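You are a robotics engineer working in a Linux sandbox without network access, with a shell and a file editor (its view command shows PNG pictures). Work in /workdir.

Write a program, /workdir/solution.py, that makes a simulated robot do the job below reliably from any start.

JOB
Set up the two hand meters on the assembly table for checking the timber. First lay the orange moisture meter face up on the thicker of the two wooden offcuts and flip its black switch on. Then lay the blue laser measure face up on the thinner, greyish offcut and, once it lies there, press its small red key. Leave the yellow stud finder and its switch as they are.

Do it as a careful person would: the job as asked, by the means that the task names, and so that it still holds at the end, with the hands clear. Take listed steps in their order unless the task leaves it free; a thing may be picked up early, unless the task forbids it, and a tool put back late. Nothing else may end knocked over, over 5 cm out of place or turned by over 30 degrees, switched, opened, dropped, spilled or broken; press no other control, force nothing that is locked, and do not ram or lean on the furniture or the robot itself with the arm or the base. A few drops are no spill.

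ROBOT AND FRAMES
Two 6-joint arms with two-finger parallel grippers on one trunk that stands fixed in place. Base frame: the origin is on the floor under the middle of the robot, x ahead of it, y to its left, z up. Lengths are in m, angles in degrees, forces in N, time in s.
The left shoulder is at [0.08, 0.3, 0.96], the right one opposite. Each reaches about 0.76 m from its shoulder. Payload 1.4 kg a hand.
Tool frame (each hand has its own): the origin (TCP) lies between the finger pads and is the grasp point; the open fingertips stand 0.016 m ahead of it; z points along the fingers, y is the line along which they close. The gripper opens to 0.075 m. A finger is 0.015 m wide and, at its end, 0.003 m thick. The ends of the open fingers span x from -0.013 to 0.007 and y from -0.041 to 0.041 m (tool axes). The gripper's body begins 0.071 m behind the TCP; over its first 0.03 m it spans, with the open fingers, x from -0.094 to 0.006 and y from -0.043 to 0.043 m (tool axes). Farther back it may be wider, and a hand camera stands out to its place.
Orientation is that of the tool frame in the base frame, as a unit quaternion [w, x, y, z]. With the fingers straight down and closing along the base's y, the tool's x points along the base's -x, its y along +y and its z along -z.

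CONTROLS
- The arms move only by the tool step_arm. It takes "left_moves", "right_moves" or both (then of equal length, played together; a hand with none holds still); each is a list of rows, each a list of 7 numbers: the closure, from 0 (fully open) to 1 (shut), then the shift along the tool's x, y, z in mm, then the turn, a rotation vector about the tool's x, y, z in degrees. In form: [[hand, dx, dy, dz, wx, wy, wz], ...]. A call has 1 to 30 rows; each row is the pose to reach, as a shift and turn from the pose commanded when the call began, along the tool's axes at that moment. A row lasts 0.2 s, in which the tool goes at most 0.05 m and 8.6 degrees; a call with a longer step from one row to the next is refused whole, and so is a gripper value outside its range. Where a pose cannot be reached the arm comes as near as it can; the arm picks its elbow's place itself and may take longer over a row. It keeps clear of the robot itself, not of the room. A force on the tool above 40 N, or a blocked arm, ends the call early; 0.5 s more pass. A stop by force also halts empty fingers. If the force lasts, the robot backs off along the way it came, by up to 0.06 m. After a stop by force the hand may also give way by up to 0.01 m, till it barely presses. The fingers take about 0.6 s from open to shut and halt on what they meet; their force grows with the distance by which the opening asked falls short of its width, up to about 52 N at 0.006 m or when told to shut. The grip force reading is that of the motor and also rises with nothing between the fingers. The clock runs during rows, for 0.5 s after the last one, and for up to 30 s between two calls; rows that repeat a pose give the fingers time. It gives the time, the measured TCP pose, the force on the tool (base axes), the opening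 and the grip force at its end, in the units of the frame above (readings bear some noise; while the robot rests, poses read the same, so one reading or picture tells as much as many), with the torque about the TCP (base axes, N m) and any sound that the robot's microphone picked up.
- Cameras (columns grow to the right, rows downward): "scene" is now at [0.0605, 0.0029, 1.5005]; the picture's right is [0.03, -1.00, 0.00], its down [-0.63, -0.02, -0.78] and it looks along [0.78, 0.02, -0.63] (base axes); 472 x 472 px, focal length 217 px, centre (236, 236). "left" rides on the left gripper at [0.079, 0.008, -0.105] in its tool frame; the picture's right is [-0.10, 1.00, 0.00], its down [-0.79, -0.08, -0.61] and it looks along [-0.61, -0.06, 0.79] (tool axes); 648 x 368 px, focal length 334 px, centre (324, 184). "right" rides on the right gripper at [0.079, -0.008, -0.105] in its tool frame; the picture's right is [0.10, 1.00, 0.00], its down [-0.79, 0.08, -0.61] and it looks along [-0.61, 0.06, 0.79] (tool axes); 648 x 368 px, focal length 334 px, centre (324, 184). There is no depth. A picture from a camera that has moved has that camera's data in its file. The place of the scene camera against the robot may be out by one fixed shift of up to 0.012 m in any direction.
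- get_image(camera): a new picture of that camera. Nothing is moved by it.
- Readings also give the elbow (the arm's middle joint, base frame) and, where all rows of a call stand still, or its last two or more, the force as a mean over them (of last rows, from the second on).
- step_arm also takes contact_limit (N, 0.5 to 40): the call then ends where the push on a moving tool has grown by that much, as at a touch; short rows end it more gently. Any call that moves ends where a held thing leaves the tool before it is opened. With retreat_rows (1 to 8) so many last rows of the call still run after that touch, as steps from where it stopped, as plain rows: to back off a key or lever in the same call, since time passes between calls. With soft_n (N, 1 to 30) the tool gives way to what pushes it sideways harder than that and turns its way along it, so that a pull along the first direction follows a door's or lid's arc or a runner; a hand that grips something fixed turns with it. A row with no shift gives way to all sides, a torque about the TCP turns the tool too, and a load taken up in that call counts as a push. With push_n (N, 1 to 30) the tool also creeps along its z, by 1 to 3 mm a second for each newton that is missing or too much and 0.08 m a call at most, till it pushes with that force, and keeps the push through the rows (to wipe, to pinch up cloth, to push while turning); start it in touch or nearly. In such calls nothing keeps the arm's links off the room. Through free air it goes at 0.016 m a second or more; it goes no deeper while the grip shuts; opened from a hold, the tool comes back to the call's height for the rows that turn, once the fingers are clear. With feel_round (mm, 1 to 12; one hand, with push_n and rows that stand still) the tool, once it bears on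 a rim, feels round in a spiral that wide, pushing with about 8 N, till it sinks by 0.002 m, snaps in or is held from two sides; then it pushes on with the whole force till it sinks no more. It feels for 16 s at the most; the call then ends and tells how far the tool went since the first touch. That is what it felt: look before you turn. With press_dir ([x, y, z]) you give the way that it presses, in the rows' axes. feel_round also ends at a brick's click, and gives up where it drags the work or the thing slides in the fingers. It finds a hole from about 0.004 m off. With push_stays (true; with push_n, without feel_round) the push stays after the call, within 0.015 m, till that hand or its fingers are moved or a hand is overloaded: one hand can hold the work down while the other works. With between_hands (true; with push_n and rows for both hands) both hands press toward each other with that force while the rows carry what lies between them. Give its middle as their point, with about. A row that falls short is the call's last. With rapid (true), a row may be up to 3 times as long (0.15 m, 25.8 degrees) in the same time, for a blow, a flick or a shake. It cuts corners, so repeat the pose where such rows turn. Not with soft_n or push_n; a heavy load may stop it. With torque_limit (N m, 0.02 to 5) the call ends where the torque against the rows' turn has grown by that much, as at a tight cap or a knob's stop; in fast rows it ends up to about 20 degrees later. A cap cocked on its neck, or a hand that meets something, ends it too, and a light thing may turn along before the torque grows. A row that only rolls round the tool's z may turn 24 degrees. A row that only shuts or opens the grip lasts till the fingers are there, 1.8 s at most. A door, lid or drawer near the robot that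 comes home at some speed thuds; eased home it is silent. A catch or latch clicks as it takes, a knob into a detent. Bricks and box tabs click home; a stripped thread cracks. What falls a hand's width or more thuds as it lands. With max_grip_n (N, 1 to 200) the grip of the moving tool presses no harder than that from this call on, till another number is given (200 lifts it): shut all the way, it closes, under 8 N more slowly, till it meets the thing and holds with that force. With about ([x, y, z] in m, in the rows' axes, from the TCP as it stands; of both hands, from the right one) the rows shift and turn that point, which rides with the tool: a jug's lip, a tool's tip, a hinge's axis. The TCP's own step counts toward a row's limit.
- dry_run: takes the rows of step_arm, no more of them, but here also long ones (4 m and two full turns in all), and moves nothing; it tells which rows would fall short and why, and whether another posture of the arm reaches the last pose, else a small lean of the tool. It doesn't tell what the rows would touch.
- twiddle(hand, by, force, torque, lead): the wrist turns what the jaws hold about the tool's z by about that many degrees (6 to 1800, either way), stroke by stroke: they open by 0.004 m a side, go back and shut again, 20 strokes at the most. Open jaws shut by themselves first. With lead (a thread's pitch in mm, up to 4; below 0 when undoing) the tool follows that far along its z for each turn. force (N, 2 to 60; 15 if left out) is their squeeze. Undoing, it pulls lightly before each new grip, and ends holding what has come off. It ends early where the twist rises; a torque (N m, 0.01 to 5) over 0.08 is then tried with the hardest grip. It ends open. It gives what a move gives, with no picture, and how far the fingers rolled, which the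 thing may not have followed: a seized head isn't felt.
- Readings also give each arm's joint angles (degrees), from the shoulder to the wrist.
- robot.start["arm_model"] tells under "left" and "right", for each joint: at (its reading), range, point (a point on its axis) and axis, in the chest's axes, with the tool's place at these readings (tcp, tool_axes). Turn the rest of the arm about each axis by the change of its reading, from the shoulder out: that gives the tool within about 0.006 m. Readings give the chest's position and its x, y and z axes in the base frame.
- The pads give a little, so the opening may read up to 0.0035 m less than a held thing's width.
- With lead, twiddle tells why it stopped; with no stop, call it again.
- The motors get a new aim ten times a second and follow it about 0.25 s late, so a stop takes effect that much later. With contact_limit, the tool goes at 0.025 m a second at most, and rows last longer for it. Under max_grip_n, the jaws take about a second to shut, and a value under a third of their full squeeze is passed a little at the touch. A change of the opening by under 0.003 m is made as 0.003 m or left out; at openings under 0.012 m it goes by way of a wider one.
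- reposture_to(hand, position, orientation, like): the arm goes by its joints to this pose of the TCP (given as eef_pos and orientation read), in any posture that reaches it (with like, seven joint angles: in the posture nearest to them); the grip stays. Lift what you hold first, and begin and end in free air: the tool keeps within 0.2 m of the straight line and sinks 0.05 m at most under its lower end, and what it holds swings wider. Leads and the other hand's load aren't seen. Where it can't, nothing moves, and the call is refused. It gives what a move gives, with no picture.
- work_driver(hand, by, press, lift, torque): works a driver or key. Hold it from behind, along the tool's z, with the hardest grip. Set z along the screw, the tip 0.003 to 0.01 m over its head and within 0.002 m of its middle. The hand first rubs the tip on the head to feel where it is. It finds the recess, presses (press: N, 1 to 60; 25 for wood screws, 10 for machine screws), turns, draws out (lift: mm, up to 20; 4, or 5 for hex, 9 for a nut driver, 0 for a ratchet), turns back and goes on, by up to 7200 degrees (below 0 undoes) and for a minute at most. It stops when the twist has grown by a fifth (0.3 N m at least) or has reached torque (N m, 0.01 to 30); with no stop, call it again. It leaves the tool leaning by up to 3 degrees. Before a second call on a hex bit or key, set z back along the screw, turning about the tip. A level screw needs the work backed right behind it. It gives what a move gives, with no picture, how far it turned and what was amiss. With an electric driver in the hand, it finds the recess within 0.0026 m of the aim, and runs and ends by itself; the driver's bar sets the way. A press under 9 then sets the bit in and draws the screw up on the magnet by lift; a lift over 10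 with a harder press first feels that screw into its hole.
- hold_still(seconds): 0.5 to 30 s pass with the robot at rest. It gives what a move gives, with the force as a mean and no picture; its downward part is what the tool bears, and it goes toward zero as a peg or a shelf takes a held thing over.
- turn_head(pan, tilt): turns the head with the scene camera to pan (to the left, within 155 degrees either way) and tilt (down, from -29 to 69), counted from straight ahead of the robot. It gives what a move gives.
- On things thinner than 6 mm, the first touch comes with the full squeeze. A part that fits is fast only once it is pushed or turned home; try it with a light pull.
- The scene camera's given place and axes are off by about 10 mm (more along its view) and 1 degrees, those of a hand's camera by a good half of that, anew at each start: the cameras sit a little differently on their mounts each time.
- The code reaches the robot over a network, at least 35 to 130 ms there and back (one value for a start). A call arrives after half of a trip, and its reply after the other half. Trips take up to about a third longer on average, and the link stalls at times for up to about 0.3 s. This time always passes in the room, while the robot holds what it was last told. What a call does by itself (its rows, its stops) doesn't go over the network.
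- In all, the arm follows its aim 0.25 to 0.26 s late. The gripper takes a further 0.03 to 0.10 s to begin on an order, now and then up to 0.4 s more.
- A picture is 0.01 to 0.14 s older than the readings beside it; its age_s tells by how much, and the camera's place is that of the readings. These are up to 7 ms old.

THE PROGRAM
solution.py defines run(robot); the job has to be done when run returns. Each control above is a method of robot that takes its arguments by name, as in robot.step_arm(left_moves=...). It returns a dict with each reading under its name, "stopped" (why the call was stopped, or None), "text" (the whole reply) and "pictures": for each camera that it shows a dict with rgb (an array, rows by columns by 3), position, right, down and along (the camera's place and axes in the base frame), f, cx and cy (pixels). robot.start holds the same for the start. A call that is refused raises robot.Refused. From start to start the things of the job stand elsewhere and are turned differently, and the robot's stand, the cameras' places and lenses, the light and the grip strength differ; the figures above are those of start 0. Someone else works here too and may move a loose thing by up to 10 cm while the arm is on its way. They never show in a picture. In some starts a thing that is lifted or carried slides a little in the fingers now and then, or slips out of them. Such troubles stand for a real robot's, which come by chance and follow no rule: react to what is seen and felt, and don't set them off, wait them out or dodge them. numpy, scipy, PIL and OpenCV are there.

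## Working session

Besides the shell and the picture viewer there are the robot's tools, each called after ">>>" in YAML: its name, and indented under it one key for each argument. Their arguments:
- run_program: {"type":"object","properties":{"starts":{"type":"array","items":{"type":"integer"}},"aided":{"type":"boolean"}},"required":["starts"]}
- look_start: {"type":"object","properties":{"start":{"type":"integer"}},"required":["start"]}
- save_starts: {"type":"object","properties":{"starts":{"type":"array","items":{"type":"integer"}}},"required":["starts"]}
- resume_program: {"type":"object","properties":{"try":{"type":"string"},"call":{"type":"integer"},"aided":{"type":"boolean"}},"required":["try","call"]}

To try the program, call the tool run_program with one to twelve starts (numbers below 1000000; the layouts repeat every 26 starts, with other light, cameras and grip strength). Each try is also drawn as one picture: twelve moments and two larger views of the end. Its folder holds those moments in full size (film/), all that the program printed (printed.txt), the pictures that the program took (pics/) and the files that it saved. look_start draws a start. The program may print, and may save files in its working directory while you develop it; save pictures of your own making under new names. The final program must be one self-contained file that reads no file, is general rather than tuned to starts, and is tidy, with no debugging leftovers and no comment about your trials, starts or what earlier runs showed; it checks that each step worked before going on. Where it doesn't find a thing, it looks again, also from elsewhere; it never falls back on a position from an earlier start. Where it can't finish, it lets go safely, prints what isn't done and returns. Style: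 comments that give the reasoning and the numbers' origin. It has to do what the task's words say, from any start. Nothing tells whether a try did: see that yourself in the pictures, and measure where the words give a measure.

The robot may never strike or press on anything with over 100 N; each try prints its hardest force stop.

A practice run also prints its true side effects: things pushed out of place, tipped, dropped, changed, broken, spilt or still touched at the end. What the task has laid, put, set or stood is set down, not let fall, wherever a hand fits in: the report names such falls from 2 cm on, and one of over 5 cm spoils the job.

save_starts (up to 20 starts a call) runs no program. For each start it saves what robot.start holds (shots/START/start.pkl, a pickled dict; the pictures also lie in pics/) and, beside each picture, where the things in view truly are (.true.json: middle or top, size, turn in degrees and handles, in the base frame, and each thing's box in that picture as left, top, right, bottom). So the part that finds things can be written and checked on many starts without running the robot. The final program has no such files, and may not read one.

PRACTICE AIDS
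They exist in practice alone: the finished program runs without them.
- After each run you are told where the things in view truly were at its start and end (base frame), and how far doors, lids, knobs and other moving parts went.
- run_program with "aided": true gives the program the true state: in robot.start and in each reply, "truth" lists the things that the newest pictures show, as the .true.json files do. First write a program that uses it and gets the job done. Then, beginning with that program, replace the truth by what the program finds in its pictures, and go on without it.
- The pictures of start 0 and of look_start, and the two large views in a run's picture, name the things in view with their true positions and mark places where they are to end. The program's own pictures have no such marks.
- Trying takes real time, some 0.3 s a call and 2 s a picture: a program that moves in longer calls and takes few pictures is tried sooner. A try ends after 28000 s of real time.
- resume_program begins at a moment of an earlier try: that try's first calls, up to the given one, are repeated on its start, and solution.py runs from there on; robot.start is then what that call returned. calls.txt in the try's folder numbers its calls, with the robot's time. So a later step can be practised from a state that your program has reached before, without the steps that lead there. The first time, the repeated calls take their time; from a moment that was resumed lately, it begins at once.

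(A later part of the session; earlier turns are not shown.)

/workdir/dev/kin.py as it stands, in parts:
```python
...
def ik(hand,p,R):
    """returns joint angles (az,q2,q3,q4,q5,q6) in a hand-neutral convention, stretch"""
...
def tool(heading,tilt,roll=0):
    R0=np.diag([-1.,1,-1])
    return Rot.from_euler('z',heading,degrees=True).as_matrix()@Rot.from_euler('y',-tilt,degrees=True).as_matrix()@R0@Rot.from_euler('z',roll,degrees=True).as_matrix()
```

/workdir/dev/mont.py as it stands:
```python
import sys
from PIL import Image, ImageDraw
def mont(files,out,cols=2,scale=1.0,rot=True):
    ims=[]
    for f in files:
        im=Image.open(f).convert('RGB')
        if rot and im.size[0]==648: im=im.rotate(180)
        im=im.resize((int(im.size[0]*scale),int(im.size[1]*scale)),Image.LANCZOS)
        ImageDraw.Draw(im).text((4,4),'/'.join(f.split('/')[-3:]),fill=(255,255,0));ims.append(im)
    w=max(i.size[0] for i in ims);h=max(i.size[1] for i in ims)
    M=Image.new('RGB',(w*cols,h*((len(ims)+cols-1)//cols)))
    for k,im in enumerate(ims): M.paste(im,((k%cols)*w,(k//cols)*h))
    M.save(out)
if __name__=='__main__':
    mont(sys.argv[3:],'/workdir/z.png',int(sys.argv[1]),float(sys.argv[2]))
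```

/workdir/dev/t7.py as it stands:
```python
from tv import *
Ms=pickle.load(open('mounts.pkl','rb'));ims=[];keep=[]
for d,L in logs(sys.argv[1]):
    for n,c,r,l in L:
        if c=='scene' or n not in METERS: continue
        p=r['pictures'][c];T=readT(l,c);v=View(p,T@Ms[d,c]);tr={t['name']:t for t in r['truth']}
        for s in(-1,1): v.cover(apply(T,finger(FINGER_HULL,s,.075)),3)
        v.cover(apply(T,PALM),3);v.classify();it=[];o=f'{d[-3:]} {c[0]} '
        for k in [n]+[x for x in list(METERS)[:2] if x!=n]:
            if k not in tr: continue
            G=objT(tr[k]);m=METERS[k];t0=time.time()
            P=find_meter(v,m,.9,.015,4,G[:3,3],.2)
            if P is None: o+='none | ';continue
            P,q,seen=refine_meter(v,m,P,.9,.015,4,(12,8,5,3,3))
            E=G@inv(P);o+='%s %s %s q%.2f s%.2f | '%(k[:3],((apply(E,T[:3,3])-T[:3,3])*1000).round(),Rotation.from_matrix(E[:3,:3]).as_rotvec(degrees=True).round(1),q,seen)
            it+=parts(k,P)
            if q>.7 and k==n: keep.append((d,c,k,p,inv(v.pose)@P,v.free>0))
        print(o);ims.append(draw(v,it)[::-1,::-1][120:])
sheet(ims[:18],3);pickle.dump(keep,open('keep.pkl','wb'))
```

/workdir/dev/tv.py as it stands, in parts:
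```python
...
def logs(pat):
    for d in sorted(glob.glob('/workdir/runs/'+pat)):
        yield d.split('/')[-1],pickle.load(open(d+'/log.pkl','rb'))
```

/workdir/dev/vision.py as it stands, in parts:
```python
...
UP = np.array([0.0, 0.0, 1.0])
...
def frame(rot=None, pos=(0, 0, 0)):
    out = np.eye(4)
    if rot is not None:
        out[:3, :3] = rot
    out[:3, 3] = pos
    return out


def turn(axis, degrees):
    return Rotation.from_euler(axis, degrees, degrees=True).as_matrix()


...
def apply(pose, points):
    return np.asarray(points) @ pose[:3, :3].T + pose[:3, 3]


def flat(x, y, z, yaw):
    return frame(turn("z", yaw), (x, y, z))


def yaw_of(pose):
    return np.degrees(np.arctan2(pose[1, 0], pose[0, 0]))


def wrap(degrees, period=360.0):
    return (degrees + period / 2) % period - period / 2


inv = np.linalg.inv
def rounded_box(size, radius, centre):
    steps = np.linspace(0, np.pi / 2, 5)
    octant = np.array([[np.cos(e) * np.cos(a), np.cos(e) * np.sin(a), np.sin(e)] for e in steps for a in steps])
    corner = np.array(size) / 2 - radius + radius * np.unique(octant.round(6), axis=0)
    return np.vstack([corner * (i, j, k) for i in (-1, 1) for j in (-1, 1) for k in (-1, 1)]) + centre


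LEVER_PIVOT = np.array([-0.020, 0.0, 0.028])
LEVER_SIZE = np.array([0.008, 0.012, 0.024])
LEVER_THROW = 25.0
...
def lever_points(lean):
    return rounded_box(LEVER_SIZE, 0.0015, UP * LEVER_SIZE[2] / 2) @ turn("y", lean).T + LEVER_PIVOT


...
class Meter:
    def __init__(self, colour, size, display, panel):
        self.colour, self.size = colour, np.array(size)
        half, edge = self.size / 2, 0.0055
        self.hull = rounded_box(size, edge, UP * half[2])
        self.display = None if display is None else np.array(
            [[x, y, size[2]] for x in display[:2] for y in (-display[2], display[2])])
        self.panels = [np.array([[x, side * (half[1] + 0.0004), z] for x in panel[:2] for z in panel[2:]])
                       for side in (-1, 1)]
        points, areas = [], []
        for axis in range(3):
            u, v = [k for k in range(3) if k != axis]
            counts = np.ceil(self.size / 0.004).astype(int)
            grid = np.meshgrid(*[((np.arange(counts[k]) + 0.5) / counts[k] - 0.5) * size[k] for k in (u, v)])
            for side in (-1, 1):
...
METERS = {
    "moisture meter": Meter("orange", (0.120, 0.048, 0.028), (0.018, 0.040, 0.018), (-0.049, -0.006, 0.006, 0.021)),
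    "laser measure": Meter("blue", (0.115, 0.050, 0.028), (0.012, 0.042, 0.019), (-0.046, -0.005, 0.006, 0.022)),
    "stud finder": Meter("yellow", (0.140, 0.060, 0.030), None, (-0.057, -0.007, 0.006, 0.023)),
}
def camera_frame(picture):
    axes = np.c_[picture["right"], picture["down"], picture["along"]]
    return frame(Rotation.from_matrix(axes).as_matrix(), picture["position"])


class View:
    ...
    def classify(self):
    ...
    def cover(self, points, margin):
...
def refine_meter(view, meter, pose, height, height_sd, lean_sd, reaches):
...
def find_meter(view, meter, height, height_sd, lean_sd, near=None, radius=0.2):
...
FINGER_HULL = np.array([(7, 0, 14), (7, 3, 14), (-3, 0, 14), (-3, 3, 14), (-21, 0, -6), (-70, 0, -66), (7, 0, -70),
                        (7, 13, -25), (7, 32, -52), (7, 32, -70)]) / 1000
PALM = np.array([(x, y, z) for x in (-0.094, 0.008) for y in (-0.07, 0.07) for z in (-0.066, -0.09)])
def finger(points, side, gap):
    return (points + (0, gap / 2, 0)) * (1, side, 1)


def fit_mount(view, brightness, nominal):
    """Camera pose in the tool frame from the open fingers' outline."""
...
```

```bash
cd /workdir/dev && python3 - <<'E'
s=open('vision.py').read()
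s=s.replace("self.size / 2, 0.0055","self.size / 2, 0.007").replace("np.array([0.008, 0.012, 0.024])","np.array([0.0068, 0.0136, 0.026])").replace("rounded_box(LEVER_SIZE, 0.0015","rounded_box(LEVER_SIZE, 0.002")
s=s.replace("(0.018, 0.040, 0.018), (-0.049, -0.006, 0.006, 0.021)","(0.0188, 0.0412, 0.0182), (-0.0487, -0.0052, 0.0062, 0.0223)").replace("(0.012, 0.042, 0.019), (-0.046, -0.005, 0.006, 0.022)","(0.0131, 0.0434, 0.0191), (-0.0463, -0.005, 0.0063, 0.0225)").replace("[[x, y, size[2]] for x in display","[[x, y, size[2] + 0.0003] for x in display")
open('vision.py','w').write(s)
E
python3 t7.py '007_start10[1-6]' | cut -c1-130
cat > xp.py <<'E'
"""experiment helpers"""
from vision import *
import vision,pickle,os
from kin import ik,tool
np.set_printoptions(precision=4,suppress=True,linewidth=170)
def u2(a): return np.array([np.cos(np.radians(a)),np.sin(np.radians(a)),0])
def readT(l,h):
    q=l[h+'_orientation'];return frame(Rotation.from_quat([q[1],q[2],q[3],q[0]]).as_matrix(),l[h+'_eef_pos'])
def objT(t):
    n=t['name'];c=np.array(t['centre']);yaw=t['yaw']+(0 if 'offcut' in n else 90);R=turn('z',yaw)
    if n=='moisture meter': c=c-0.007*R[:,0]
    return frame(R,c-[0,0,t['size'][2]/2])
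class X:
    def __init__(s,robot,state=None):
        s.r=robot;s.last=robot.start;s.f=open('log.txt','w');s.E={h:np.eye(4) for h in('left','right')};s.M={};s.g={'left':0,'right':0};s.T={};s.P={};s.L=[];s.n=0
        s.cmd={h:readT(robot.start,h) for h in s.E} if 'left_eef_pos' in robot.start else None
        if state: s.__dict__.update(pickle.load(open(state,'rb')))
    def save(s,name):
        pickle.dump({k:getattr(s,k) for k in('E','M','g','T','P','cmd','last')},open(name+'.pkl','wb'));s.p('SAVED',name,'after call',s.n)
    def p(s,*a): print(*a,file=s.f,flush=True)
    def read(s,h): return readT(s.last,h)
    def pose(s,h): return s.read(h)@s.E[h]
    def go(s,h,T,g=None,v=.03,w=7,hold=0,rel=True,tag='',**kw):
        Tr=T@inv(s.E[h]);A=s.read(h) if rel else s.cmd[h];D=inv(A)@Tr
        if g is not None: s.g[h]=g
        d=D[:3,3];rv=Rotation.from_matrix(D[:3,:3]).as_rotvec(degrees=True)
        n=int(min(30-hold,max(1,np.ceil(np.linalg.norm(d)/v),np.ceil(np.linalg.norm(rv)/w))))
        rows=[[float(x) for x in(s.g[h],*(d*1000*k/n),*(rv*k/n))] for k in list(range(1,n+1))+[n]*hold]
        b=s.read(h);r=s.r.step_arm(**{h+'_moves':rows},**kw);s.last=r;s.n+=1;s.cmd[h]=s.cmd[h]@D;m=s.read(h)
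        s.p(f'{tag:8s}',h[0],'n',n,'step',((Tr-b)[:3,3]*1000).round(1),'miss',((m-Tr)[:3,3]*1000).round(1),Rotation.from_matrix(m[:3,:3]@Tr[:3,:3].T).as_rotvec(degrees=True).round(1),'r-c',((m-s.cmd[h])[:3,3]*1000).round(1),'D %.3f'%ik(h,s.cmd[h][:3,3],s.cmd[h][:3,:3])[1],'F',r[h+'_ft_force'],'gap',r[h+'_finger_gap'],r['stopped'] or '',*[l for l in r['text'].split('\n') if 'sound' in l or 'click' in l or 'heard' in l])
        if r['stopped']: s.cmd[h]=m
        return r
    def grip(s,h,g,**kw):
        s.g[h]=g;r=s.r.step_arm(**{h+'_moves':[[g,0,0,0,0,0,0]]*2},**kw);b=s.read(h);s.last=r;s.n+=1
        s.p('grip',g,'gap',r[h+'_finger_gap'],r[h+'_gripper_force'],'moved',((s.read(h)-b)[:3,3]*1000).round(1),'F',r[h+'_ft_force'],r['stopped'] or '',*[l for l in r['text'].split('\n') if 'sound' in l or 'click' in l or 'heard' in l]);return r
    def pic(s,c,tag='',show=('moisture meter',)):
        r=s.r.get_image(camera=c);s.n+=1;t={x['name']:x for x in r['truth']};s.T.update(t);s.L.append((tag,c,r,dict(s.last)));pickle.dump(s.L,open('log.pkl','wb'))
        s.p('   pic',s.n,tag,*[str([x[k] for k in('centre','yaw','tilt','now') if k in x and not('now' in x and k=='centre')]) for n,x in t.items() if any(n.startswith(y) for y in show)])
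        return r['pictures'][c]
    def view(s,h,tag='',show=('moisture meter',)):
        p=s.pic(h,tag,show)
        if h not in s.M:
            v=View(p,camera_frame(p));s.M[h],q=fit_mount(v,v.logs.mean(2),inv(s.read(h))@v.pose)
        T=s.pose(h);v=View(p,T@s.M[h])
        for k in(-1,1): v.cover(apply(T,finger(FINGER_HULL,k,s.last[h+'_finger_gap'])),3)
        v.cover(apply(T,PALM),3);v.classify();return v
    def look(s,h,name,z,tag='',track=False):
        v=s.view(h,tag,(name,));m=METERS[name];T=s.pose(h)
        P=s.P[name] if track else find_meter(v,m,z,.012,3,objT(s.T[name])[:3,3],.2)
        P,q,seen=refine_meter(v,m,P,z,.012,3,(16,12,8,5,3,3))
        G=flat(P[0,3],P[1,3],z,yaw_of(P));T2=G@inv(P)@T;d=(T-T2)[:3,3]*[1,1,0];T2[:3,3]+=d;G[:3,3]+=d
        if q>.55: s.E[h]=inv(s.read(h))@T2;s.P[name]=G
        s.p('   look q %.2f seen %.2f'%(q,seen),G[:3,3],round(yaw_of(G),1),'E',((T2-s.read(h))[:3,3]*1000).round(1),Rotation.from_matrix(T2[:3,:3]@s.read(h)[:3,:3].T).as_rotvec(degrees=True).round(1),'tcp in obj',(apply(inv(G),T2[:3,3])*1000).round(1))
        return s.P[name]
    def park(s):
        for h,sg in(('left',1),('right',-1)):
            s.go(h,frame(tool(0,0),[0.33,0.3*sg,1.0]),v=.045,rel=False);s.go(h,frame(tool(45*sg,0),[0.24,0.47*sg,1.0]),v=.045,w=8,rel=False)
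        s.r.turn_head(pan=3,tilt=48);s.n+=1
    def reach(s,h,p,hd,t0=10):
        for t in range(t0,70,2):
            q,D=ik(h,p,tool(hd,t))
            if D<.5: return t
E
cat > ../solution.py <<'E'
import sys;sys.path.insert(0,'/workdir/dev')
from xp import *
def run(robot):
    x=X(robot);x.park();x.pic('scene');h='right';n='moisture meter'
    x.go(h,frame(tool(0,15),[.36,-.3,1.06]),v=.045,rel=False)
    P=objT(x.T[n]);hd=wrap(yaw_of(P)-25,180)+25
    p=P[:3,3]-.13*u2(hd)+.14*UP;x.go(h,frame(tool(hd,x.reach(h,p,hd)),p),v=.04,rel=False)
    P=x.look(h,n,.9,'far');hd=wrap(yaw_of(P)-25,180)+25
    g=P[:3,3]-.005*u2(hd)+.019*UP;t=x.reach(h,g+.04*UP,hd,24);x.p('tilt',t,'hd',hd)
    x.go(h,frame(tool(hd,t),g-.04*u2(hd)+.06*UP),rel=False);P=x.look(h,n,.9,'near');hd=wrap(yaw_of(P)-25,180)+25
    for up in(.035,.008):
        g=P[:3,3]-.005*u2(hd)+.019*UP;x.go(h,frame(tool(hd,t),g+up*UP),v=.008);P=x.look(h,n,.9,'low',True)
    g=P[:3,3]-.005*u2(hd)+.019*UP;x.go(h,frame(tool(hd,t),g),v=.004);P=x.look(h,n,.9,'at',True)
    x.grip(h,1);P=x.look(h,n,.9,'shut',True);H=inv(x.pose(h))@P
    T=x.pose(h);x.go(h,frame(None,.03*UP)@T,v=.01,tag='lift');x.pic(h);x.go(h,frame(None,.07*UP)@T,v=.01,tag='lift');x.pic(h);x.pic('scene')
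    O=objT(x.T['stud offcut']);oy=wrap(yaw_of(O),180);my=oy+8+(180 if abs(wrap(yaw_of(P)-hd))>90 else 0)
    G=flat(*(O[:3,3]-.015*u2(oy)+.038*UP),my)@inv(H)
    x.go(h,frame(None,.035*UP)@G,v=.02,tag='over');x.pic(h);x.pic('scene');x.save('over')
    for up in(.02,.01,.004,0,-.004,-.008):
        x.go(h,frame(None,up*UP)@G,v=.004,tag='down');x.pic(h)
    x.grip(h,0);x.pic(h)
    T=x.pose(h);x.go(h,frame(None,.04*UP)@T,v=.01,tag='up');x.go(h,frame(None,.07*UP-.05*u2(oy))@T,v=.02,tag='up');x.look(h,n,.938,'placed');x.save('placed');x.pic('scene')
E
```

```text
101 r moi [-2.  9.  2.] [ 0.5 -1.7 -1.4] q0.83 s1.00 | las [-1. -1.  6.] [ 1.5 -0.8 -0.1] q0.78 s0.72 | 
101 r moi [-2.  6.  2.] [ 1.1 -1.6 -0.6] q0.80 s0.65 | las [-5.  2.  2.] [ 1.3 -2.5 -0.1] q0.59 s0.81 | 
101 r moi [-3.  7.  2.] [ 1.  -1.7 -0.8] q0.78 s0.46 | las [-5. -1.  4.] [ 1.5 -1.9  1.5] q0.41 s0.60 | 
101 l las [-3.  0. -6.] [-0.8  1.2  1.9] q0.80 s1.00 | moi [-4.  0.  2.] [0.6 2.  1.4] q1.00 s0.49 | 
101 l las [ 0.  3. -4.] [-0.9  1.8  1.4] q0.91 s1.00 | moi [ 2.  4. -5.] [-0.7  2.   0.8] q0.89 s0.76 | 
101 l las [-1.  2. -5.] [-1.1  1.6  1. ] q0.87 s0.81 | moi [-1.  0. -2.] [0.9 0.2 0.5] q1.00 s0.14 | 
102 r moi [-1.  3. -1.] [ 0.   0.1 -2.5] q0.90 s1.00 | las [-3.  0. -3.] [ 0.9 -0.2 -2.2] q0.82 s0.56 | 
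102 r moi [ 0.  2. -1.] [ 0.9  0.2 -1.9] q0.96 s0.81 | las [-2. -0. -0.] [ 1.5  0.5 -1.9] q0.67 s1.00 | 
102 r moi [-4.  4. -1.] [ 0.9  0.2 -1.6] q0.92 s0.64 | las [-3.  2. -2.] [ 1.6  0.7 -1.3] q0.61 s1.00 | 
102 l las [-0.  1. -3.] [ 0.5  1.4 -1.4] q0.82 s1.00 | moi [-0.  2. -6.] [-0.1  1.  -1.5] q0.87 s0.79 | 
102 l las [-0.  5. -5.] [ 0.5  1.9 -1.5] q0.82 s1.00 | moi [ 2.  6. -7.] [ 0.4  2.1 -1.8] q0.88 s0.50 | 
102 l las [-1.  3. -6.] [ 0.4  1.8 -1.7] q0.81 s0.87 | moi [ 1.  1. -8.] [ 0.9  1.5 -1.5] q0.97 s0.18 | 
103 r moi [ 2. -3. -5.] [-1.6  0.5 -1.9] q0.81 s1.00 | las [-2. -4. -4.] [-2.  -0.3 -2.2] q0.79 s0.58 | 
103 r moi [ 4. -4. -1.] [-1.6  0.8 -1.6] q1.00 s0.89 | las [ 3. -5. -2.] [-1.8  0.2 -1.6] q0.79 s0.69 | 
103 r moi [ 1. -2. -3.] [-1.6  0.7 -1.6] q1.00 s0.69 | las [ 1. -3. -3.] [-1.5  0.5 -1.4] q0.87 s0.33 | 
103 l las [ 1.  0. -3.] [-0.1  0.1 -1. ] q0.99 s1.00 | moi [2. 4. 1.] [ 0.1  0.5 -1.7] q0.80 s0.85 | 
103 l las [ 1. -1. -3.] [ 0.1 -0.  -1.3] q0.99 s1.00 | moi [ 2.  1. -1.] [ 0.7  0.2 -1.8] q0.83 s0.91 | 
103 l las [ 1.  2. -2.] [-0.   0.1 -1.3] q1.00 s0.85 | moi [ 3.  2. -2.] [ 0.2  0.  -1.6] q0.86 s0.85 | 
104 r moi [ 3. -8. -8.] [-3.8  2.4  2.8] q0.81 s1.00 | las [ 2. -9. -9.] [-3.3  2.3  2.8] q0.79 s0.71 | 
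104 r moi [  4.  -8. -11.] [-5.2  3.   1.8] q0.83 s1.00 | las [  2. -10. -12.] [-4.4  3.2  1.7] q0.84 s0.49 | 
104 r moi [  2.  -5. -10.] [-5.2  3.1  1.9] q0.79 s0.91 | las [ -0.  -8. -10.] [-4.7  3.4  1.9] q0.90 s0.12 | 
104 l las [ 0.  0. -3.] [ 1.4  0.3 -0.6] q0.91 s1.00 | moi [-3.  0.  1.] [ 1.8  0.4 -0.5] q0.92 s0.71 | 
104 l las [ 1.  3. -3.] [ 1.5  0.2 -0.8] q0.99 s1.00 | moi [ 5.  6. -3.] [ 1.1  0.6 -1.6] q0.93 s0.82 | 
104 l las [ 0.  2. -3.] [ 1.2  0.3 -0.9] q0.99 s0.94 | moi [ 2.  2. -4.] [ 1.2  0.4 -0.8] q0.93 s1.00 | 
105 r moi [-2.  4. -1.] [ 0.2 -2.2  1.9] q0.88 s1.00 | las [-1.  3. -1.] [ 0.9 -1.8  1.7] q0.84 s0.76 | 
105 r moi [-2.  2. -1.] [-0.1 -1.6  1.9] q0.90 s0.88 | las [-2.  2. -1.] [ 0.1 -1.3  1.6] q0.81 s0.78 | 
105 r moi [-3.  4.  0.] [-0.3 -1.7  2.2] q0.84 s0.55 | las [-3.  4. -0.] [-0.1 -1.5  2.1] q0.82 s0.50 | 
105 l las [-1. -4.  3.] [-0.7 -2.  -0.2] q0.92 s1.00 | moi [-2. -3.  0.] [-1.4 -2.3  0.1] q1.00 s0.48 | 
105 l las [-1. -4.  2.] [-1.  -2.1 -0.1] q1.00 s1.00 | moi [-2. -5.  3.] [-1.1 -1.9  0.2] q0.92 s1.00 | 
105 l las [-2. -5.  3.] [-1.  -2.4 -0.3] q1.00 s0.78 | moi [-2. -5.  3.] [-0.9 -2.  -0. ] q0.92 s1.00 | 
106 r moi [ 1. -2. -1.] [-1.3 -0.2 -1.2] q0.97 s1.00 | las [ -3. -13.  -0.] [-0.5 -0.6 -0.3] q0.88 s0.28 | 
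106 r moi [ 1. -1. -2.] [-1.1 -0.2 -0.9] q0.97 s1.00 | las [ 1. -3. -2.] [-0.7 -0.2 -1. ] q0.91 s0.63 | 
106 r moi [-1.  2. -2.] [-1.1 -0.2 -0.8] q0.96 s0.78 | las [-0.  0. -3.] [-0.7 -0.  -0.8] q0.89 s0.76 | 
106 l las [-1. -3. -1.] [-0.6 -1.4  2. ] q0.99 s1.00 | moi [-1. -3.  2.] [ 0.  -1.1  2. ] q0.83 s0.66 | 
106 l las [-0. -2.  1.] [-0.4 -1.4  2.3] q0.97 s1.00 | moi [-2. -2.  2.] [-0.4 -1.2  2.4] q0.83 s1.00 | 
106 l las [-1. -3.  1.] [-0.8 -1.1  2.1] q0.97 s0.77 | moi [-1. -3. -1.] [-0.9 -1.   2.1] q0.93 s0.53 | 
```

>>> run_program:
  starts: [106]
  aided: true

```text
start 106: the program ran to its end; ended at 39 s after 45 calls; force stops 0; side effects: damp meter tipped; picture: runs/008_start106/film.png
truly, at the start (base frame, m): moisture meter middle [0.56, -0.005, 0.914], turned 108.0 degrees; stud offcut middle [0.563, -0.136, 0.919], turned 8.0 degrees; laser measure middle [0.603, 0.151, 0.914], turned -102.0 degrees; floor plank offcut middle [0.658, 0.305, 0.91], turned 160.0 degrees; stud finder middle [0.723, 0.022, 0.915], turned -3.0 degrees; smoke detector middle [0.61, -0.29, 0.918], turned -90.0 degrees; smoke detector battery cover middle [0.634, -0.29, 0.939], turned to -0.0 degrees (shut 0.0, open 110.0); nine volt battery middle [0.571, -0.481, 0.908], turned -70.0 degrees; dry cell middle [0.558, -0.093, 0.681], turned -87.0 degrees; batteries drawer middle [0.654, -0.2, 0.7], slid to 0.0 (shut 0.0, open 0.34); dust cloth middle [0.624, 0.549, 0.902], its own corners [[0.494, 0.666, 0.901], [0.505, 0.427, 0.902], [0.747, 0.437, 0.901], [0.735, 0.672, 0.901]], 100% lying open; dry cell middle [0.558, -0.023, 0.681], turned -86.0 degrees; work gloves middle [0.723, -0.601, 0.913], turned -2.0 degrees
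truly, at the end (base frame, m): moisture meter middle [0.558, 0.006, 0.924], turned -69.0 degrees; stud offcut middle [0.563, -0.137, 0.919], turned 8.0 degrees; moisture meter switch middle [0.596, -0.008, 0.924], turned to 0.0 degrees (shut 0.0, open 50.0); laser measure middle [0.603, 0.151, 0.914], turned -102.0 degrees; floor plank offcut middle [0.658, 0.305, 0.91], turned 160.0 degrees; laser measure m button middle [0.591, 0.154, 0.932], slid to -0.0 (shut 0.0, open 0.004); stud finder middle [0.723, 0.022, 0.915], turned -3.0 degrees; smoke detector test button middle [0.578, -0.29, 0.94], slid to -0.0 (shut 0.0, open 0.004); smoke detector middle [0.61, -0.29, 0.918], turned -90.0 degrees; smoke detector battery cover middle [0.634, -0.29, 0.939], turned to -0.0 degrees (shut 0.0, open 110.0); stud finder switch middle [0.723, 0.017, 0.941], turned to -0.0 degrees (shut 0.0, open 50.0); new bulb middle [0.85, -0.08, 0.983], turned -90.0 degrees; bulb test board switch middle [0.785, 0.06, 0.941], turned to -0.0 degrees (shut 0.0, open 50.0); batteries drawer middle [0.654, -0.2, 0.7], slid to 0.0 (shut 0.0, open 0.34); spare lamp holder middle [0.85, -0.08, 0.925], turned -90.0 degrees; dust cloth middle [0.624, 0.549, 0.902], its own corners [[0.494, 0.666, 0.901], [0.505, 0.427, 0.902], [0.747, 0.437, 0.901], [0.735, 0.672, 0.901]], 100% lying open
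truly, parts that move: smoke detector battery cover turns from 0 (shut) to 110 (open) degrees: -0 at the start, -0 to -0 on the way, -0 at the end; batteries drawer slides from 0 (shut) to 340 (open) mm: 0 at the start, 0 to 0 on the way, 0 at the end; moisture meter switch turns from 0 (shut) to 50 (open) degrees: -0 at the start, -0 to -0 on the way, 0 at the end; laser measure m button slides from 0 (shut) to 4 (open) mm: -0 at the start, -0 to -0 on the way, -0 at the end; stud finder switch turns from 0 (shut) to 50 (open) degrees: -0 at the start, -0 to -0 on the way, -0 at the end; bulb test board switch turns from 0 (shut) to 50 (open) degrees: -0 at the start, -0 to -0 on the way, -0 at the end; smoke detector test button slides from 0 (shut) to 4 (open) mm: -0 at the start, -0 to -0 on the way, -0 at the end
```

```bash
cd /workdir/runs/008_start106; cut -c1-210 log.txt; python3 ../../dev/mont.py 4 0.75 $(ls pics/*.png | sed -n '5,16p')
```

```text
         l n 3 step [-66.6  -3.  114.6] miss [-2.6  0.8 -4.2] [ 0.3  0.7 -0.2] r-c [-2.6  0.8 -4.2] D 0.406 F [0.0, 1.1, -2.2] gap 0.0749 
         l n 6 step [-87.4 169.2   4.2] miss [-2.7  0.6  1.5] [0.1 0.  0. ] r-c [-2.7  0.6  1.5] D 0.390 F [-4.7, -4.5, -3.1] gap 0.0749 
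         r n 3 step [-67.4  -2.3 115.4] miss [-1.3 -0.3 -2.3] [0.1 0.6 0. ] r-c [-1.3 -0.3 -2.3] D 0.406 F [-2.7, 1.3, -2.6] gap 0.0749 
         r n 6 step [ -88.7 -169.7    2.3] miss [ 0.   1.9 -1.4] [-0.   0.3  0.3] r-c [ 0.   1.9 -1.4] D 0.390 F [-2.4, 2.8, -2.5] gap 0.0749 
   pic 6  [[0.56, -0.005, 0.914], 108.0, 0]
         r n 7 step [120.  168.1  61.4] miss [-1.2  2.6 -1.6] [ 0.3  0.2 -0.2] r-c [-1.2  2.6 -1.6] D 0.431 F [-1.9, -0.1, -0.7] gap 0.0749 
         r n 7 step [ 84.2 254.4 -18.4] miss [-3.1  1.8  2.6] [ 0.6 -0.2  0.2] r-c [-3.1  1.8  2.6] D 0.500 F [-8.7, -6.5, -6.7] gap 0.0749 
   pic 9 far [[0.56, -0.005, 0.914], 108.0, 0] [-0.0]
   look q 0.95 seen 1.00 [0.5648 0.0004 0.9   ] -161.0 E [ 0.   0.  -1.6] [-1.  -0.6  0. ] tcp in obj [131.7  -1.2 141. ]
tilt 40 hd 18.954023220263252
         r n 4 step [ 82.   26.8 -62. ] miss [-2.3  3.7  5.3] [ 0.8 -0.3  0.1] r-c [-2.3  3.7  5.3] D 0.468 F [3.5, 2.7, 2.9] gap 0.0749 
   pic 11 near [[0.56, -0.005, 0.914], 108.0, 0] [-0.0]
   look q 0.96 seen 0.77 [ 0.5676 -0.0044  0.9   ] -161.3 E [ 0.4  0.2 -2.3] [-1.  -0.3 -0.3] tcp in obj [47.  -9.5 83.6]
         r n 7 step [ 42.8   4.5 -29.6] miss [ 0.6 -3.7 -1.8] [-0.5 -0.  -0.2] r-c [-1.6  0.5  3.8] D 0.490 F [-9.9, -5.3, -3.1] gap 0.0749 
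   pic 13 low [[0.56, -0.005, 0.914], 108.0, 0] [-0.0]
   look q 0.95 seen 0.73 [ 0.5678 -0.0053  0.9   ] -161.1 E [ 0.4  0.1 -2.1] [-1.1 -0.3 -0.3] tcp in obj [ 5.6  2.8 52.4]
         r n 4 step [ -0.4   2.8 -25.4] miss [ 1.2 -0.6  0.3] [-0.6 -0.1 -0.2] r-c [-0.2  0.   4.1] D 0.479 F [1.5, 1.2, 1.3] gap 0.0749 
   pic 15 low [[0.56, -0.005, 0.914], 108.0, 0] [-0.0]
   look q 0.78 seen 0.98 [ 0.5666 -0.0044  0.9   ] -161.4 E [ 0.4  0.1 -2.5] [-0.8 -0.1 -0.3] tcp in obj [ 3.3  2.2 26.9]
         r n 3 step [-2.3  1.5 -7.9] miss [ 0.5 -0.3 -2.8] [-0.   0.4  0.1] r-c [ 0.4 -0.3  1.3] D 0.474 F [3.5, 1.7, 1.8] gap 0.0749 
   pic 17 at [[0.56, -0.005, 0.914], 108.0, 0] [-0.0]
   look q 0.44 seen 0.91 [ 0.5664 -0.0038  0.9   ] -161.3 E [ 0.4  0.1 -3. ] [-1.   0.4 -0.3] tcp in obj [ 4.6  1.2 15.7]
grip 1 gap 0.0475 54.7 moved [ 0.8  0.2 -0.5] F [-1.1, -1.5, -0.5] 
   pic 19 shut [[0.561, -0.006, 0.914], 108.0, 0] [-0.0]
   look q 0.64 seen 0.80 [ 0.567  -0.0045  0.9   ] -160.7 E [ 0.4  0.1 -0.6] [-0.5 -2.2 -0.3] tcp in obj [ 4.1  0.3 17.6]
lift     r n 4 step [ 0.  0. 30.] miss [-6.  -3.7 -9.5] [-1.1  1.9  0.1] r-c [-5.  -3.8 -8.7] D 0.486 F [-7.7, -4.2, -4.3] gap 0.0475 
   pic 21  [[0.554, -0.01, 0.934], 108.0, 2] [-0.0]
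lift     r n 5 step [ 6.   3.7 49.5] miss [ 2.2  2.3 13.3] [ 1.3 -1.7  0.1] r-c [-1.4 -0.4  4.4] D 0.504 F [-4.6, -3.2, -2.3] gap 0.0 stopped in row 5 (right hand): the held thing left the tool; the commanded p
   pic 23  [[0.558, 0.006, 0.924], -69.0, 90] [0.0]
   pic 24  [[0.558, 0.006, 0.924], -69.0, 90] [0.0]
over     r n 7 step [ -21.2 -135.6  -10.3] miss [-0.3 -0.5 -5.8] [-0.4  0.6  0.1] r-c [-0.3 -0.5 -5.8] D 0.442 F [8.3, 3.1, 2.1] gap 0.0 
   pic 26  [[0.558, 0.006, 0.924], -69.0, 90] [0.0]
   pic 27  [[0.558, 0.006, 0.924], -69.0, 90] [0.0]
SAVED over after call 27
down     r n 3 step [ 0.3  0.5 -9.2] miss [ 0.6 -0.2 -0.9] [-0.3  0.3 -0.1] r-c [ 0.1 -0.7 -6.7] D 0.434 F [5.4, 1.8, 1.0] gap 0.0 
   pic 29  [[0.558, 0.006, 0.924], -69.0, 90] [0.0]
down     r n 3 step [-0.6  0.2 -9.1] miss [ 0.7 -0.2  1.2] [ 0.1 -0.4 -0.1] r-c [ 0.7 -1.  -5.5] D 0.427 F [1.3, 1.2, 0.7] gap 0.0 
   pic 31  [[0.558, 0.006, 0.924], -69.0, 90] [0.0]
down     r n 2 step [-0.7  0.2 -7.2] miss [-0.1  0.1  1.9] [ 0.1 -0.4  0. ] r-c [ 0.5 -1.  -3.6] D 0.425 F [4.3, 0.9, 2.5] gap 0.0 
   pic 33  [[0.558, 0.006, 0.924], -69.0, 90] [0.0]
down     r n 2 step [ 0.1 -0.1 -5.9] miss [0.2 0.4 5.2] [ 0.3 -0.5  0.1] r-c [ 0.6 -0.6  1.6] D 0.424 F [0.6, 1.1, 1.7] gap 0.0 
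   pic 35  [[0.558, 0.006, 0.924], -69.0, 90] [0.0]
down     r n 3 step [-0.2 -0.4 -9.2] miss [-0.2  0.4  3.2] [ 0.3 -0.5 -0. ] r-c [ 0.4 -0.3  4.8] D 0.421 F [3.7, 2.1, 3.2] gap 0.0 
   pic 37  [[0.558, 0.006, 0.924], -69.0, 90] [0.0]
down     r n 2 step [ 0.2 -0.4 -7.2] miss [0.6 1.2 6.5] [ 0.3 -0.5  0.1] r-c [ 1.1  1.  11.3] D 0.420 F [-7.9, -2.7, 0.5] gap 0.0 
   pic 39  [[0.558, 0.006, 0.924], -69.0, 90] [0.0]
grip 0 gap 0.0749 0.1 moved [0.4 1.2 1.5] F [-1.1, 0.0, -1.0] 
   pic 41  [[0.558, 0.006, 0.924], -69.0, 90] [0.0]
up       r n 5 step [ 0.  0. 40.] miss [ -2.   -0.8 -14.1] [-0.7  1.5  0.1] r-c [-1.6  0.7 -1.3] D 0.441 F [-6.8, -1.8, -3.4] gap 0.0749 
up       r n 4 step [-47.5  -6.2  44.1] miss [ 4.4  0.9 -2.8] [-0.4 -0.1  0.1] r-c [ 2.9  1.2 -4.1] D 0.423 F [3.9, 0.0, -0.4] gap 0.0749 
   pic 44 placed [[0.558, 0.006, 0.924], -69.0, 90] [0.0]
   look q 0.31 seen 1.00 [0.5746 0.0187 0.938 ] 21.9 E [ 0.4  0.1 19.8] [ 0.4 -1.4 -0.3] tcp in obj [-129.5 -122.5  105.2]
SAVED placed after call 44
   pic 45  [[0.558, 0.006, 0.924], -69.0, 90] [0.0]
```

View /workdir/z.png

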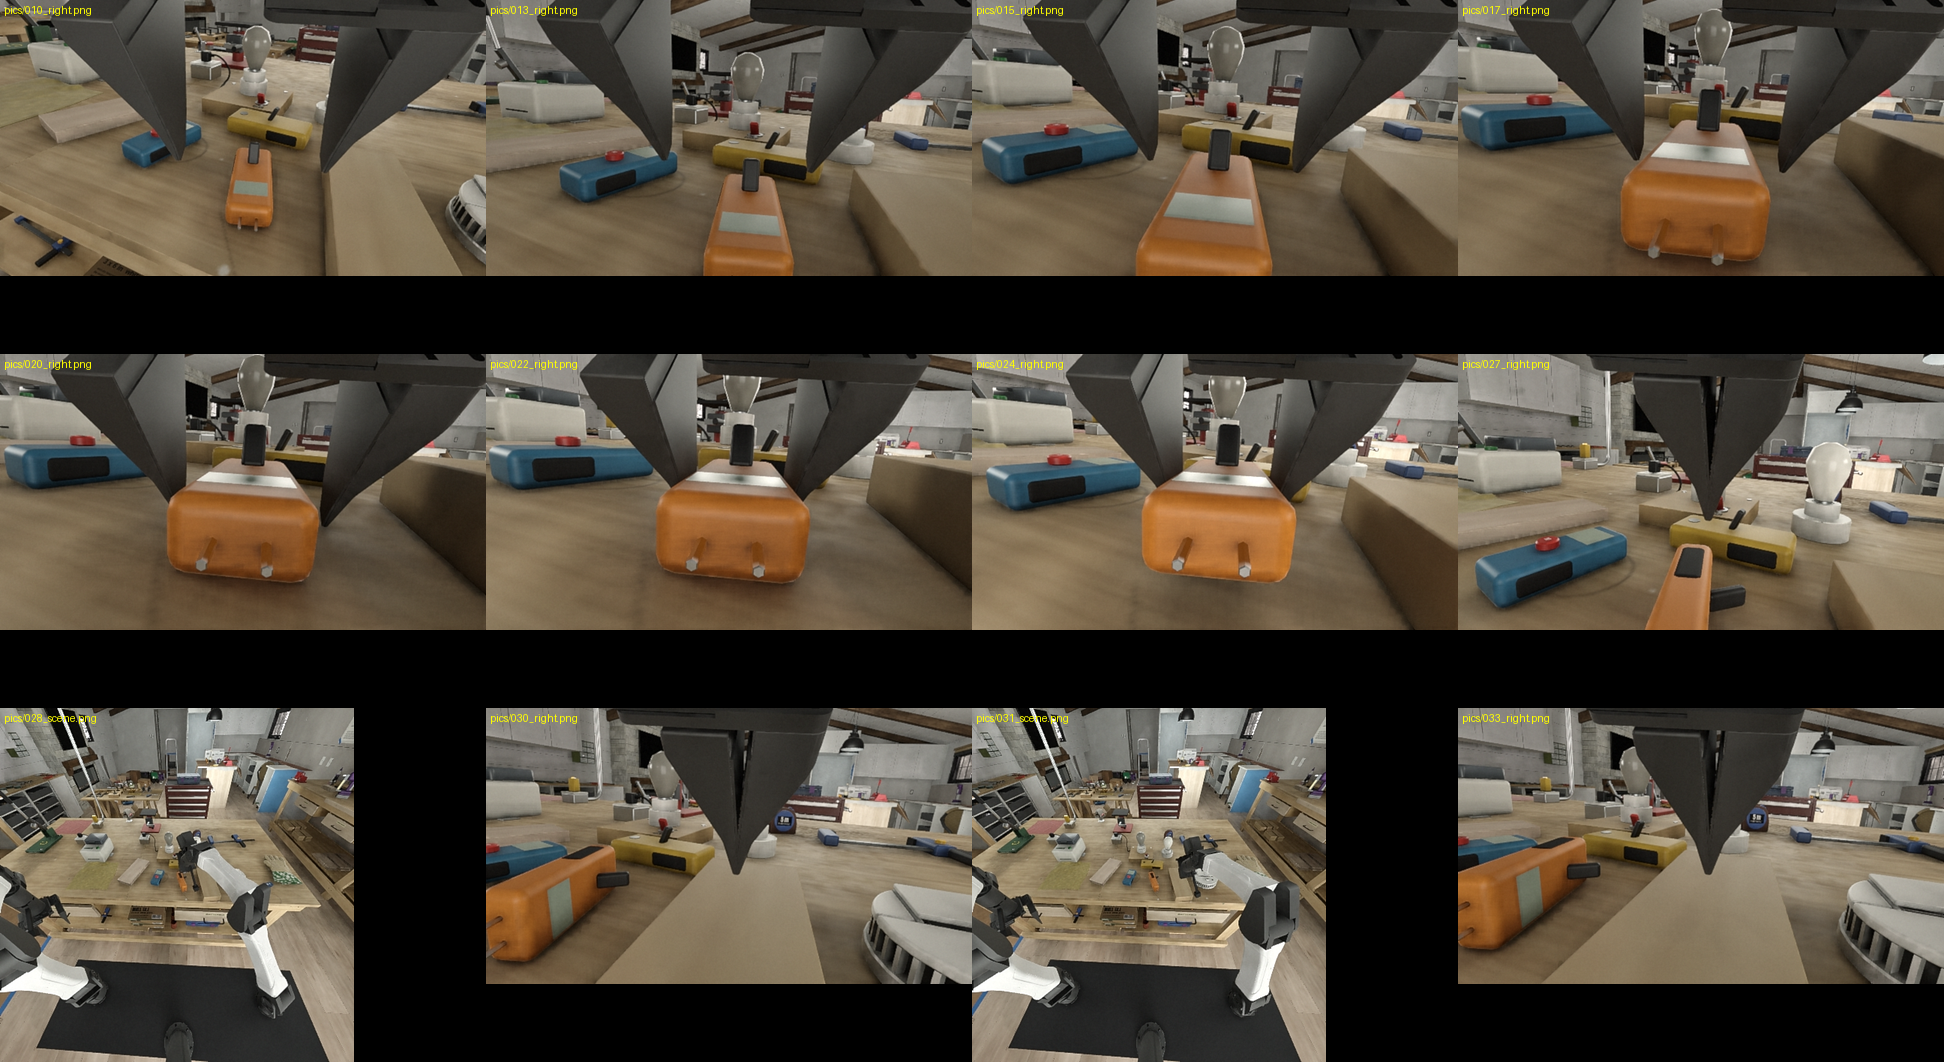

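```bash
cd /workdir/runs/008_start106; grep 'left the tool' log.txt | cut -c200-; ls . film; python3 - <<'E'
import pickle
L=pickle.load(open('log.pkl','rb'))
for t,c,r,l in L:
    if l.get('stopped'): print(l['text']);print([x for x in r['truth'] if 'moist' in x['name']]);break
E
head -30 calls.txt | cut -c1-150
```

```text
commanded pose is now the measured one
.:
calls.txt
film
film.png
log.pkl
log.txt
over.pkl
pics
placed.pkl
printed.txt
solution.py

film:
00_0s.png
01_6s.png
02_7s.png
03_14s.png
04_19s.png
05_25s.png
06_25s.png
07_27s.png
08_33s.png
09_39s.png
10_39s.png
11_39s.png
t: 24.8
left_eef_pos: [0.2376, 0.4717, 1.0019]
left_orientation: [0.0, -0.383, 0.924, 0.001]
left_ft_force: [-0.3, 0.7, -0.1]
left_ft_torque: [0.04, 0.02, -0.01]
left_finger_gap: 0.0749
left_gripper_force: 0.1
left_joint angles: [-44.1, 4.1, 0.0, 95.4, 80.4, 90.1, 1.0]
left_elbow: [0.088, 0.327, 1.223]
right_eef_pos: [0.565, -0.004, 1.0015]
right_orientation: [0.352, -0.151, 0.921, 0.074]
right_ft_force: [-4.6, -3.2, -2.3]
right_ft_torque: [0.06, -0.06, 0.01]
right_finger_gap: 0.0
right_gripper_force: 42.3
right_joint angles: [31.6, 48.1, 0.0, 38.8, 51.4, 97.0, 10.3]
right_elbow: [0.2441, -0.1869, 1.1361]
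right joints allow a turn about the tool's z of: [110.0, -130.0]
chest position: [0.0001, 0.0001, 0.9601]
chest axes: [[1.0, 0.0, 0.0], [0.0, 1.0, 0.0], [0.0, 0.0, 1.0]]
head pan, tilt: [3.1, 48.0]
stopped in row 5 (right hand): the held thing left the tool; the commanded pose is now the measured one
[{'name': 'moisture meter', 'centre': [0.558, 0.006, 0.924], 'size': [0.048, 0.134, 0.028], 'yaw': -69.0, 'tilt': 90, 'foot_top_z': [0.9, 0.948]}, {'name': 'moisture meter switch', 'centre': [0.596, -0.008, 0.924], 'handles': [[0.602, -0.014, 0.924]], 'moves': 'turns', 'axis': [0.0, 0.0, -1.0], 'pivot': [0.588, 0.001, 0.924], 'now': 0.0, 'shut_open': [0.0, 50.0]}]
1 1.2 s step_arm
2 2.9 s step_arm
3 4.2 s step_arm
4 5.9 s step_arm
5 7.0 s turn_head
6 7.1 s get_image
7 9.0 s step_arm
8 11.1 s step_arm
9 11.2 s get_image
10 13.6 s step_arm
11 13.6 s get_image
12 16.1 s step_arm
13 16.2 s get_image
14 17.7 s step_arm
15 17.8 s get_image
16 19.2 s step_arm
17 19.2 s get_image
18 20.8 s step_arm
19 20.9 s get_image
20 22.4 s step_arm
21 22.5 s get_image
22 24.8 s step_arm
23 24.9 s get_image
24 24.9 s get_image
25 26.9 s step_arm
26 27.0 s get_image
27 27.1 s get_image
28 28.2 s step_arm
29 28.3 s get_image
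30 29.5 s step_arm
```

View /workdir/runs/008_start106/film.png

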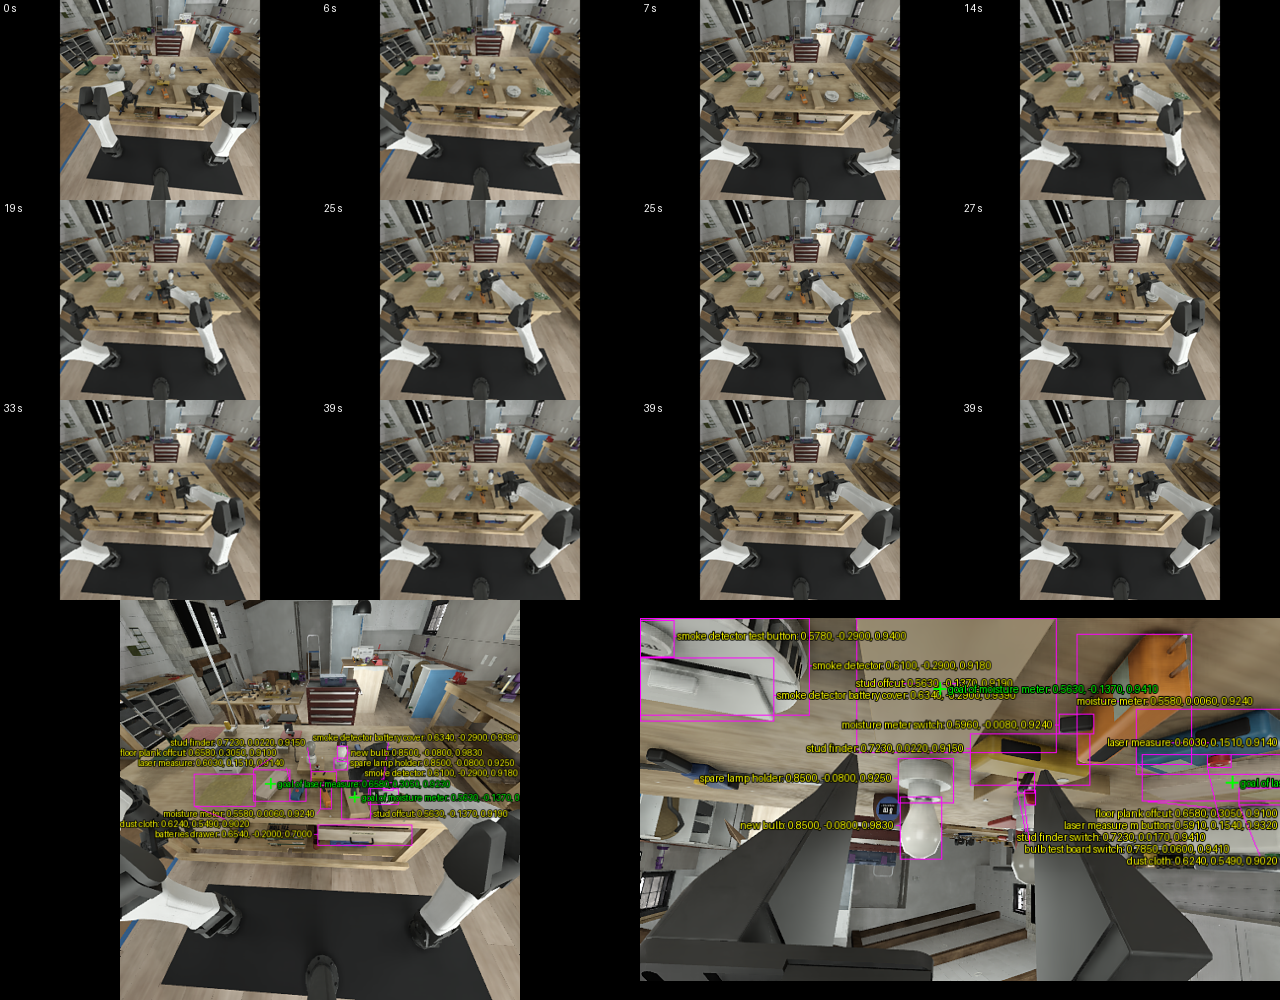

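```bash
cd /workdir && cat > solution.py <<'E'
import sys;sys.path.insert(0,'/workdir/dev')
from xp import *
def run(robot):
    x=X(robot);h='right';n='moisture meter'
    x.grip(h,1-.041/.075);x.pic(h)
    T=x.pose(h)
    for up in(.02,.035,.05,.06,.07,.08):
        r=x.go(h,frame(None,up*UP)@T,v=.01,tag='lift');x.pic(h)
        if r['stopped']: break
    robot.hold_still(seconds=3);x.pic(h)
E
```

```text
(no output)
```

>>> resume_program:
  try: "runs/008_start106"
  call: 16
  aided: true

```text
start 106: the program ran to its end; ended at 31 s after 14 calls; force stops 0; side effects: damp meter tipped; picture: runs/009_start106/film.png
truly, at the start (base frame, m): moisture meter middle [0.56, -0.005, 0.914], turned 108.0 degrees; stud offcut middle [0.563, -0.136, 0.919], turned 8.0 degrees; laser measure middle [0.603, 0.151, 0.914], turned -102.0 degrees; floor plank offcut middle [0.658, 0.305, 0.91], turned 160.0 degrees; stud finder middle [0.723, 0.022, 0.915], turned -3.0 degrees; smoke detector middle [0.61, -0.29, 0.918], turned -90.0 degrees; smoke detector battery cover middle [0.634, -0.29, 0.939], turned to -0.0 degrees (shut 0.0, open 110.0); nine volt battery middle [0.571, -0.481, 0.908], turned -70.0 degrees; dry cell middle [0.558, -0.093, 0.681], turned -87.0 degrees; batteries drawer middle [0.654, -0.2, 0.7], slid to 0.0 (shut 0.0, open 0.34); dust cloth middle [0.624, 0.549, 0.902], its own corners [[0.494, 0.666, 0.901], [0.505, 0.427, 0.902], [0.747, 0.437, 0.901], [0.735, 0.672, 0.901]], 100% lying open; dry cell middle [0.558, -0.023, 0.681], turned -86.0 degrees; work gloves middle [0.723, -0.601, 0.913], turned -2.0 degrees
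truly, at the end (base frame, m): moisture meter middle [0.566, -0.018, 0.924], turned -72.0 degrees; stud offcut middle [0.563, -0.136, 0.919], turned 8.0 degrees; moisture meter switch middle [0.587, 0.017, 0.924], turned to 0.0 degrees (shut 0.0, open 50.0); laser measure middle [0.603, 0.151, 0.914], turned -102.0 degrees; floor plank offcut middle [0.658, 0.305, 0.91], turned 160.0 degrees; laser measure m button middle [0.591, 0.154, 0.932], slid to -0.0 (shut 0.0, open 0.004); stud finder middle [0.723, 0.022, 0.915], turned -3.0 degrees; stud finder switch middle [0.723, 0.017, 0.941], turned to -0.0 degrees (shut 0.0, open 50.0); bulb test board switch middle [0.785, 0.06, 0.941], turned to -0.0 degrees (shut 0.0, open 50.0); new bulb middle [0.85, -0.08, 0.983], turned -90.0 degrees; smoke detector battery cover middle [0.634, -0.29, 0.939], turned to -0.0 degrees (shut 0.0, open 110.0); smoke detector middle [0.61, -0.29, 0.918], turned -90.0 degrees; blackened bulb middle [0.85, 0.1, 1.013], turned -90.0 degrees; spare lamp holder middle [0.85, -0.08, 0.925], turned -90.0 degrees; batteries drawer middle [0.654, -0.2, 0.7], slid to 0.0 (shut 0.0, open 0.34); dust cloth middle [0.624, 0.549, 0.902], its own corners [[0.494, 0.666, 0.901], [0.505, 0.427, 0.902], [0.747, 0.437, 0.901], [0.735, 0.672, 0.901]], 100% lying open
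truly, parts that move: smoke detector battery cover turns from 0 (shut) to 110 (open) degrees: -0 at the start, -0 to -0 on the way, -0 at the end; batteries drawer slides from 0 (shut) to 340 (open) mm: 0 at the start, 0 to 0 on the way, 0 at the end; moisture meter switch turns from 0 (shut) to 50 (open) degrees: -0 at the start, -0 to -0 on the way, 0 at the end; laser measure m button slides from 0 (shut) to 4 (open) mm: -0 at the start, -0 to -0 on the way, -0 at the end; stud finder switch turns from 0 (shut) to 50 (open) degrees: -0 at the start, -0 to -0 on the way, -0 at the end; bulb test board switch turns from 0 (shut) to 50 (open) degrees: -0 at the start, -0 to -0 on the way, -0 at the end
```

```bash
cd /workdir/runs; d=$(ls -d 0* | tail -1); echo $d; cut -c1-230 $d/log.txt
```

```text
009_start106
grip 0.45333333333333325 gap 0.0475 54.2 moved [ 1.3  0.6 -0.3] F [1.7, 0.6, 0.1] 
   pic 2  [[0.561, -0.006, 0.914], 108.0, 0] [-0.0]
lift     r n 2 step [ 0.  0. 20.] miss [ -6.9  -4.3 -11.1] [-1.3  2.   0. ] r-c [ -5.7  -3.8 -11.4] D 0.482 F [-7.4, -4.4, -4.4] gap 0.0475 
   pic 4  [[0.554, -0.011, 0.923], 108.0, 2] [-0.0]
lift     r n 3 step [ 6.9  4.3 26.1] miss [-0.5  1.   1.4] [0.3 0.3 0.4] r-c [ -5.4  -2.2 -10.3] D 0.490 F [-8.3, -5.6, -3.7] gap 0.0475 
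   pic 6  [[0.56, -0.005, 0.95], 108.0, 0] [-0.0]
lift     r n 2 step [ 0.5 -1.  13.6] miss [-0.7  0.5  0.1] [ 0.3 -0.2  0.1] r-c [ -5.6  -1.5 -10.2] D 0.495 F [-12.0, -6.9, -6.1] gap 0.0475 
   pic 8  [[0.56, -0.006, 0.964], 108.0, 0] [-0.0]
lift     r n 1 step [ 0.7 -0.5  9.9] miss [-0.4 -0.8  2. ] [ 0.2 -0.1 -0.1] r-c [-5.7 -2.2 -8.2] D 0.501 F [-13.6, -8.9, -6.2] gap 0.0475 
   pic 10  [[0.56, -0.006, 0.976], 107.0, 0] [-0.0]
lift     r n 1 step [0.4 0.8 8. ] miss [4.1 2.1 7.8] [ 0.9 -1.5 -0. ] r-c [-1.3 -0.1 -0.4] D 0.506 F [-0.1, -0.6, 0.4] gap 0.0407 stopped in row 1 (right hand): the held thing left the tool; the commanded pose is now the measured 
   pic 12  [[0.566, -0.018, 0.924], -72.0, 90] [0.0]
   pic 13  [[0.566, -0.018, 0.924], -72.0, 90] [0.0]
```

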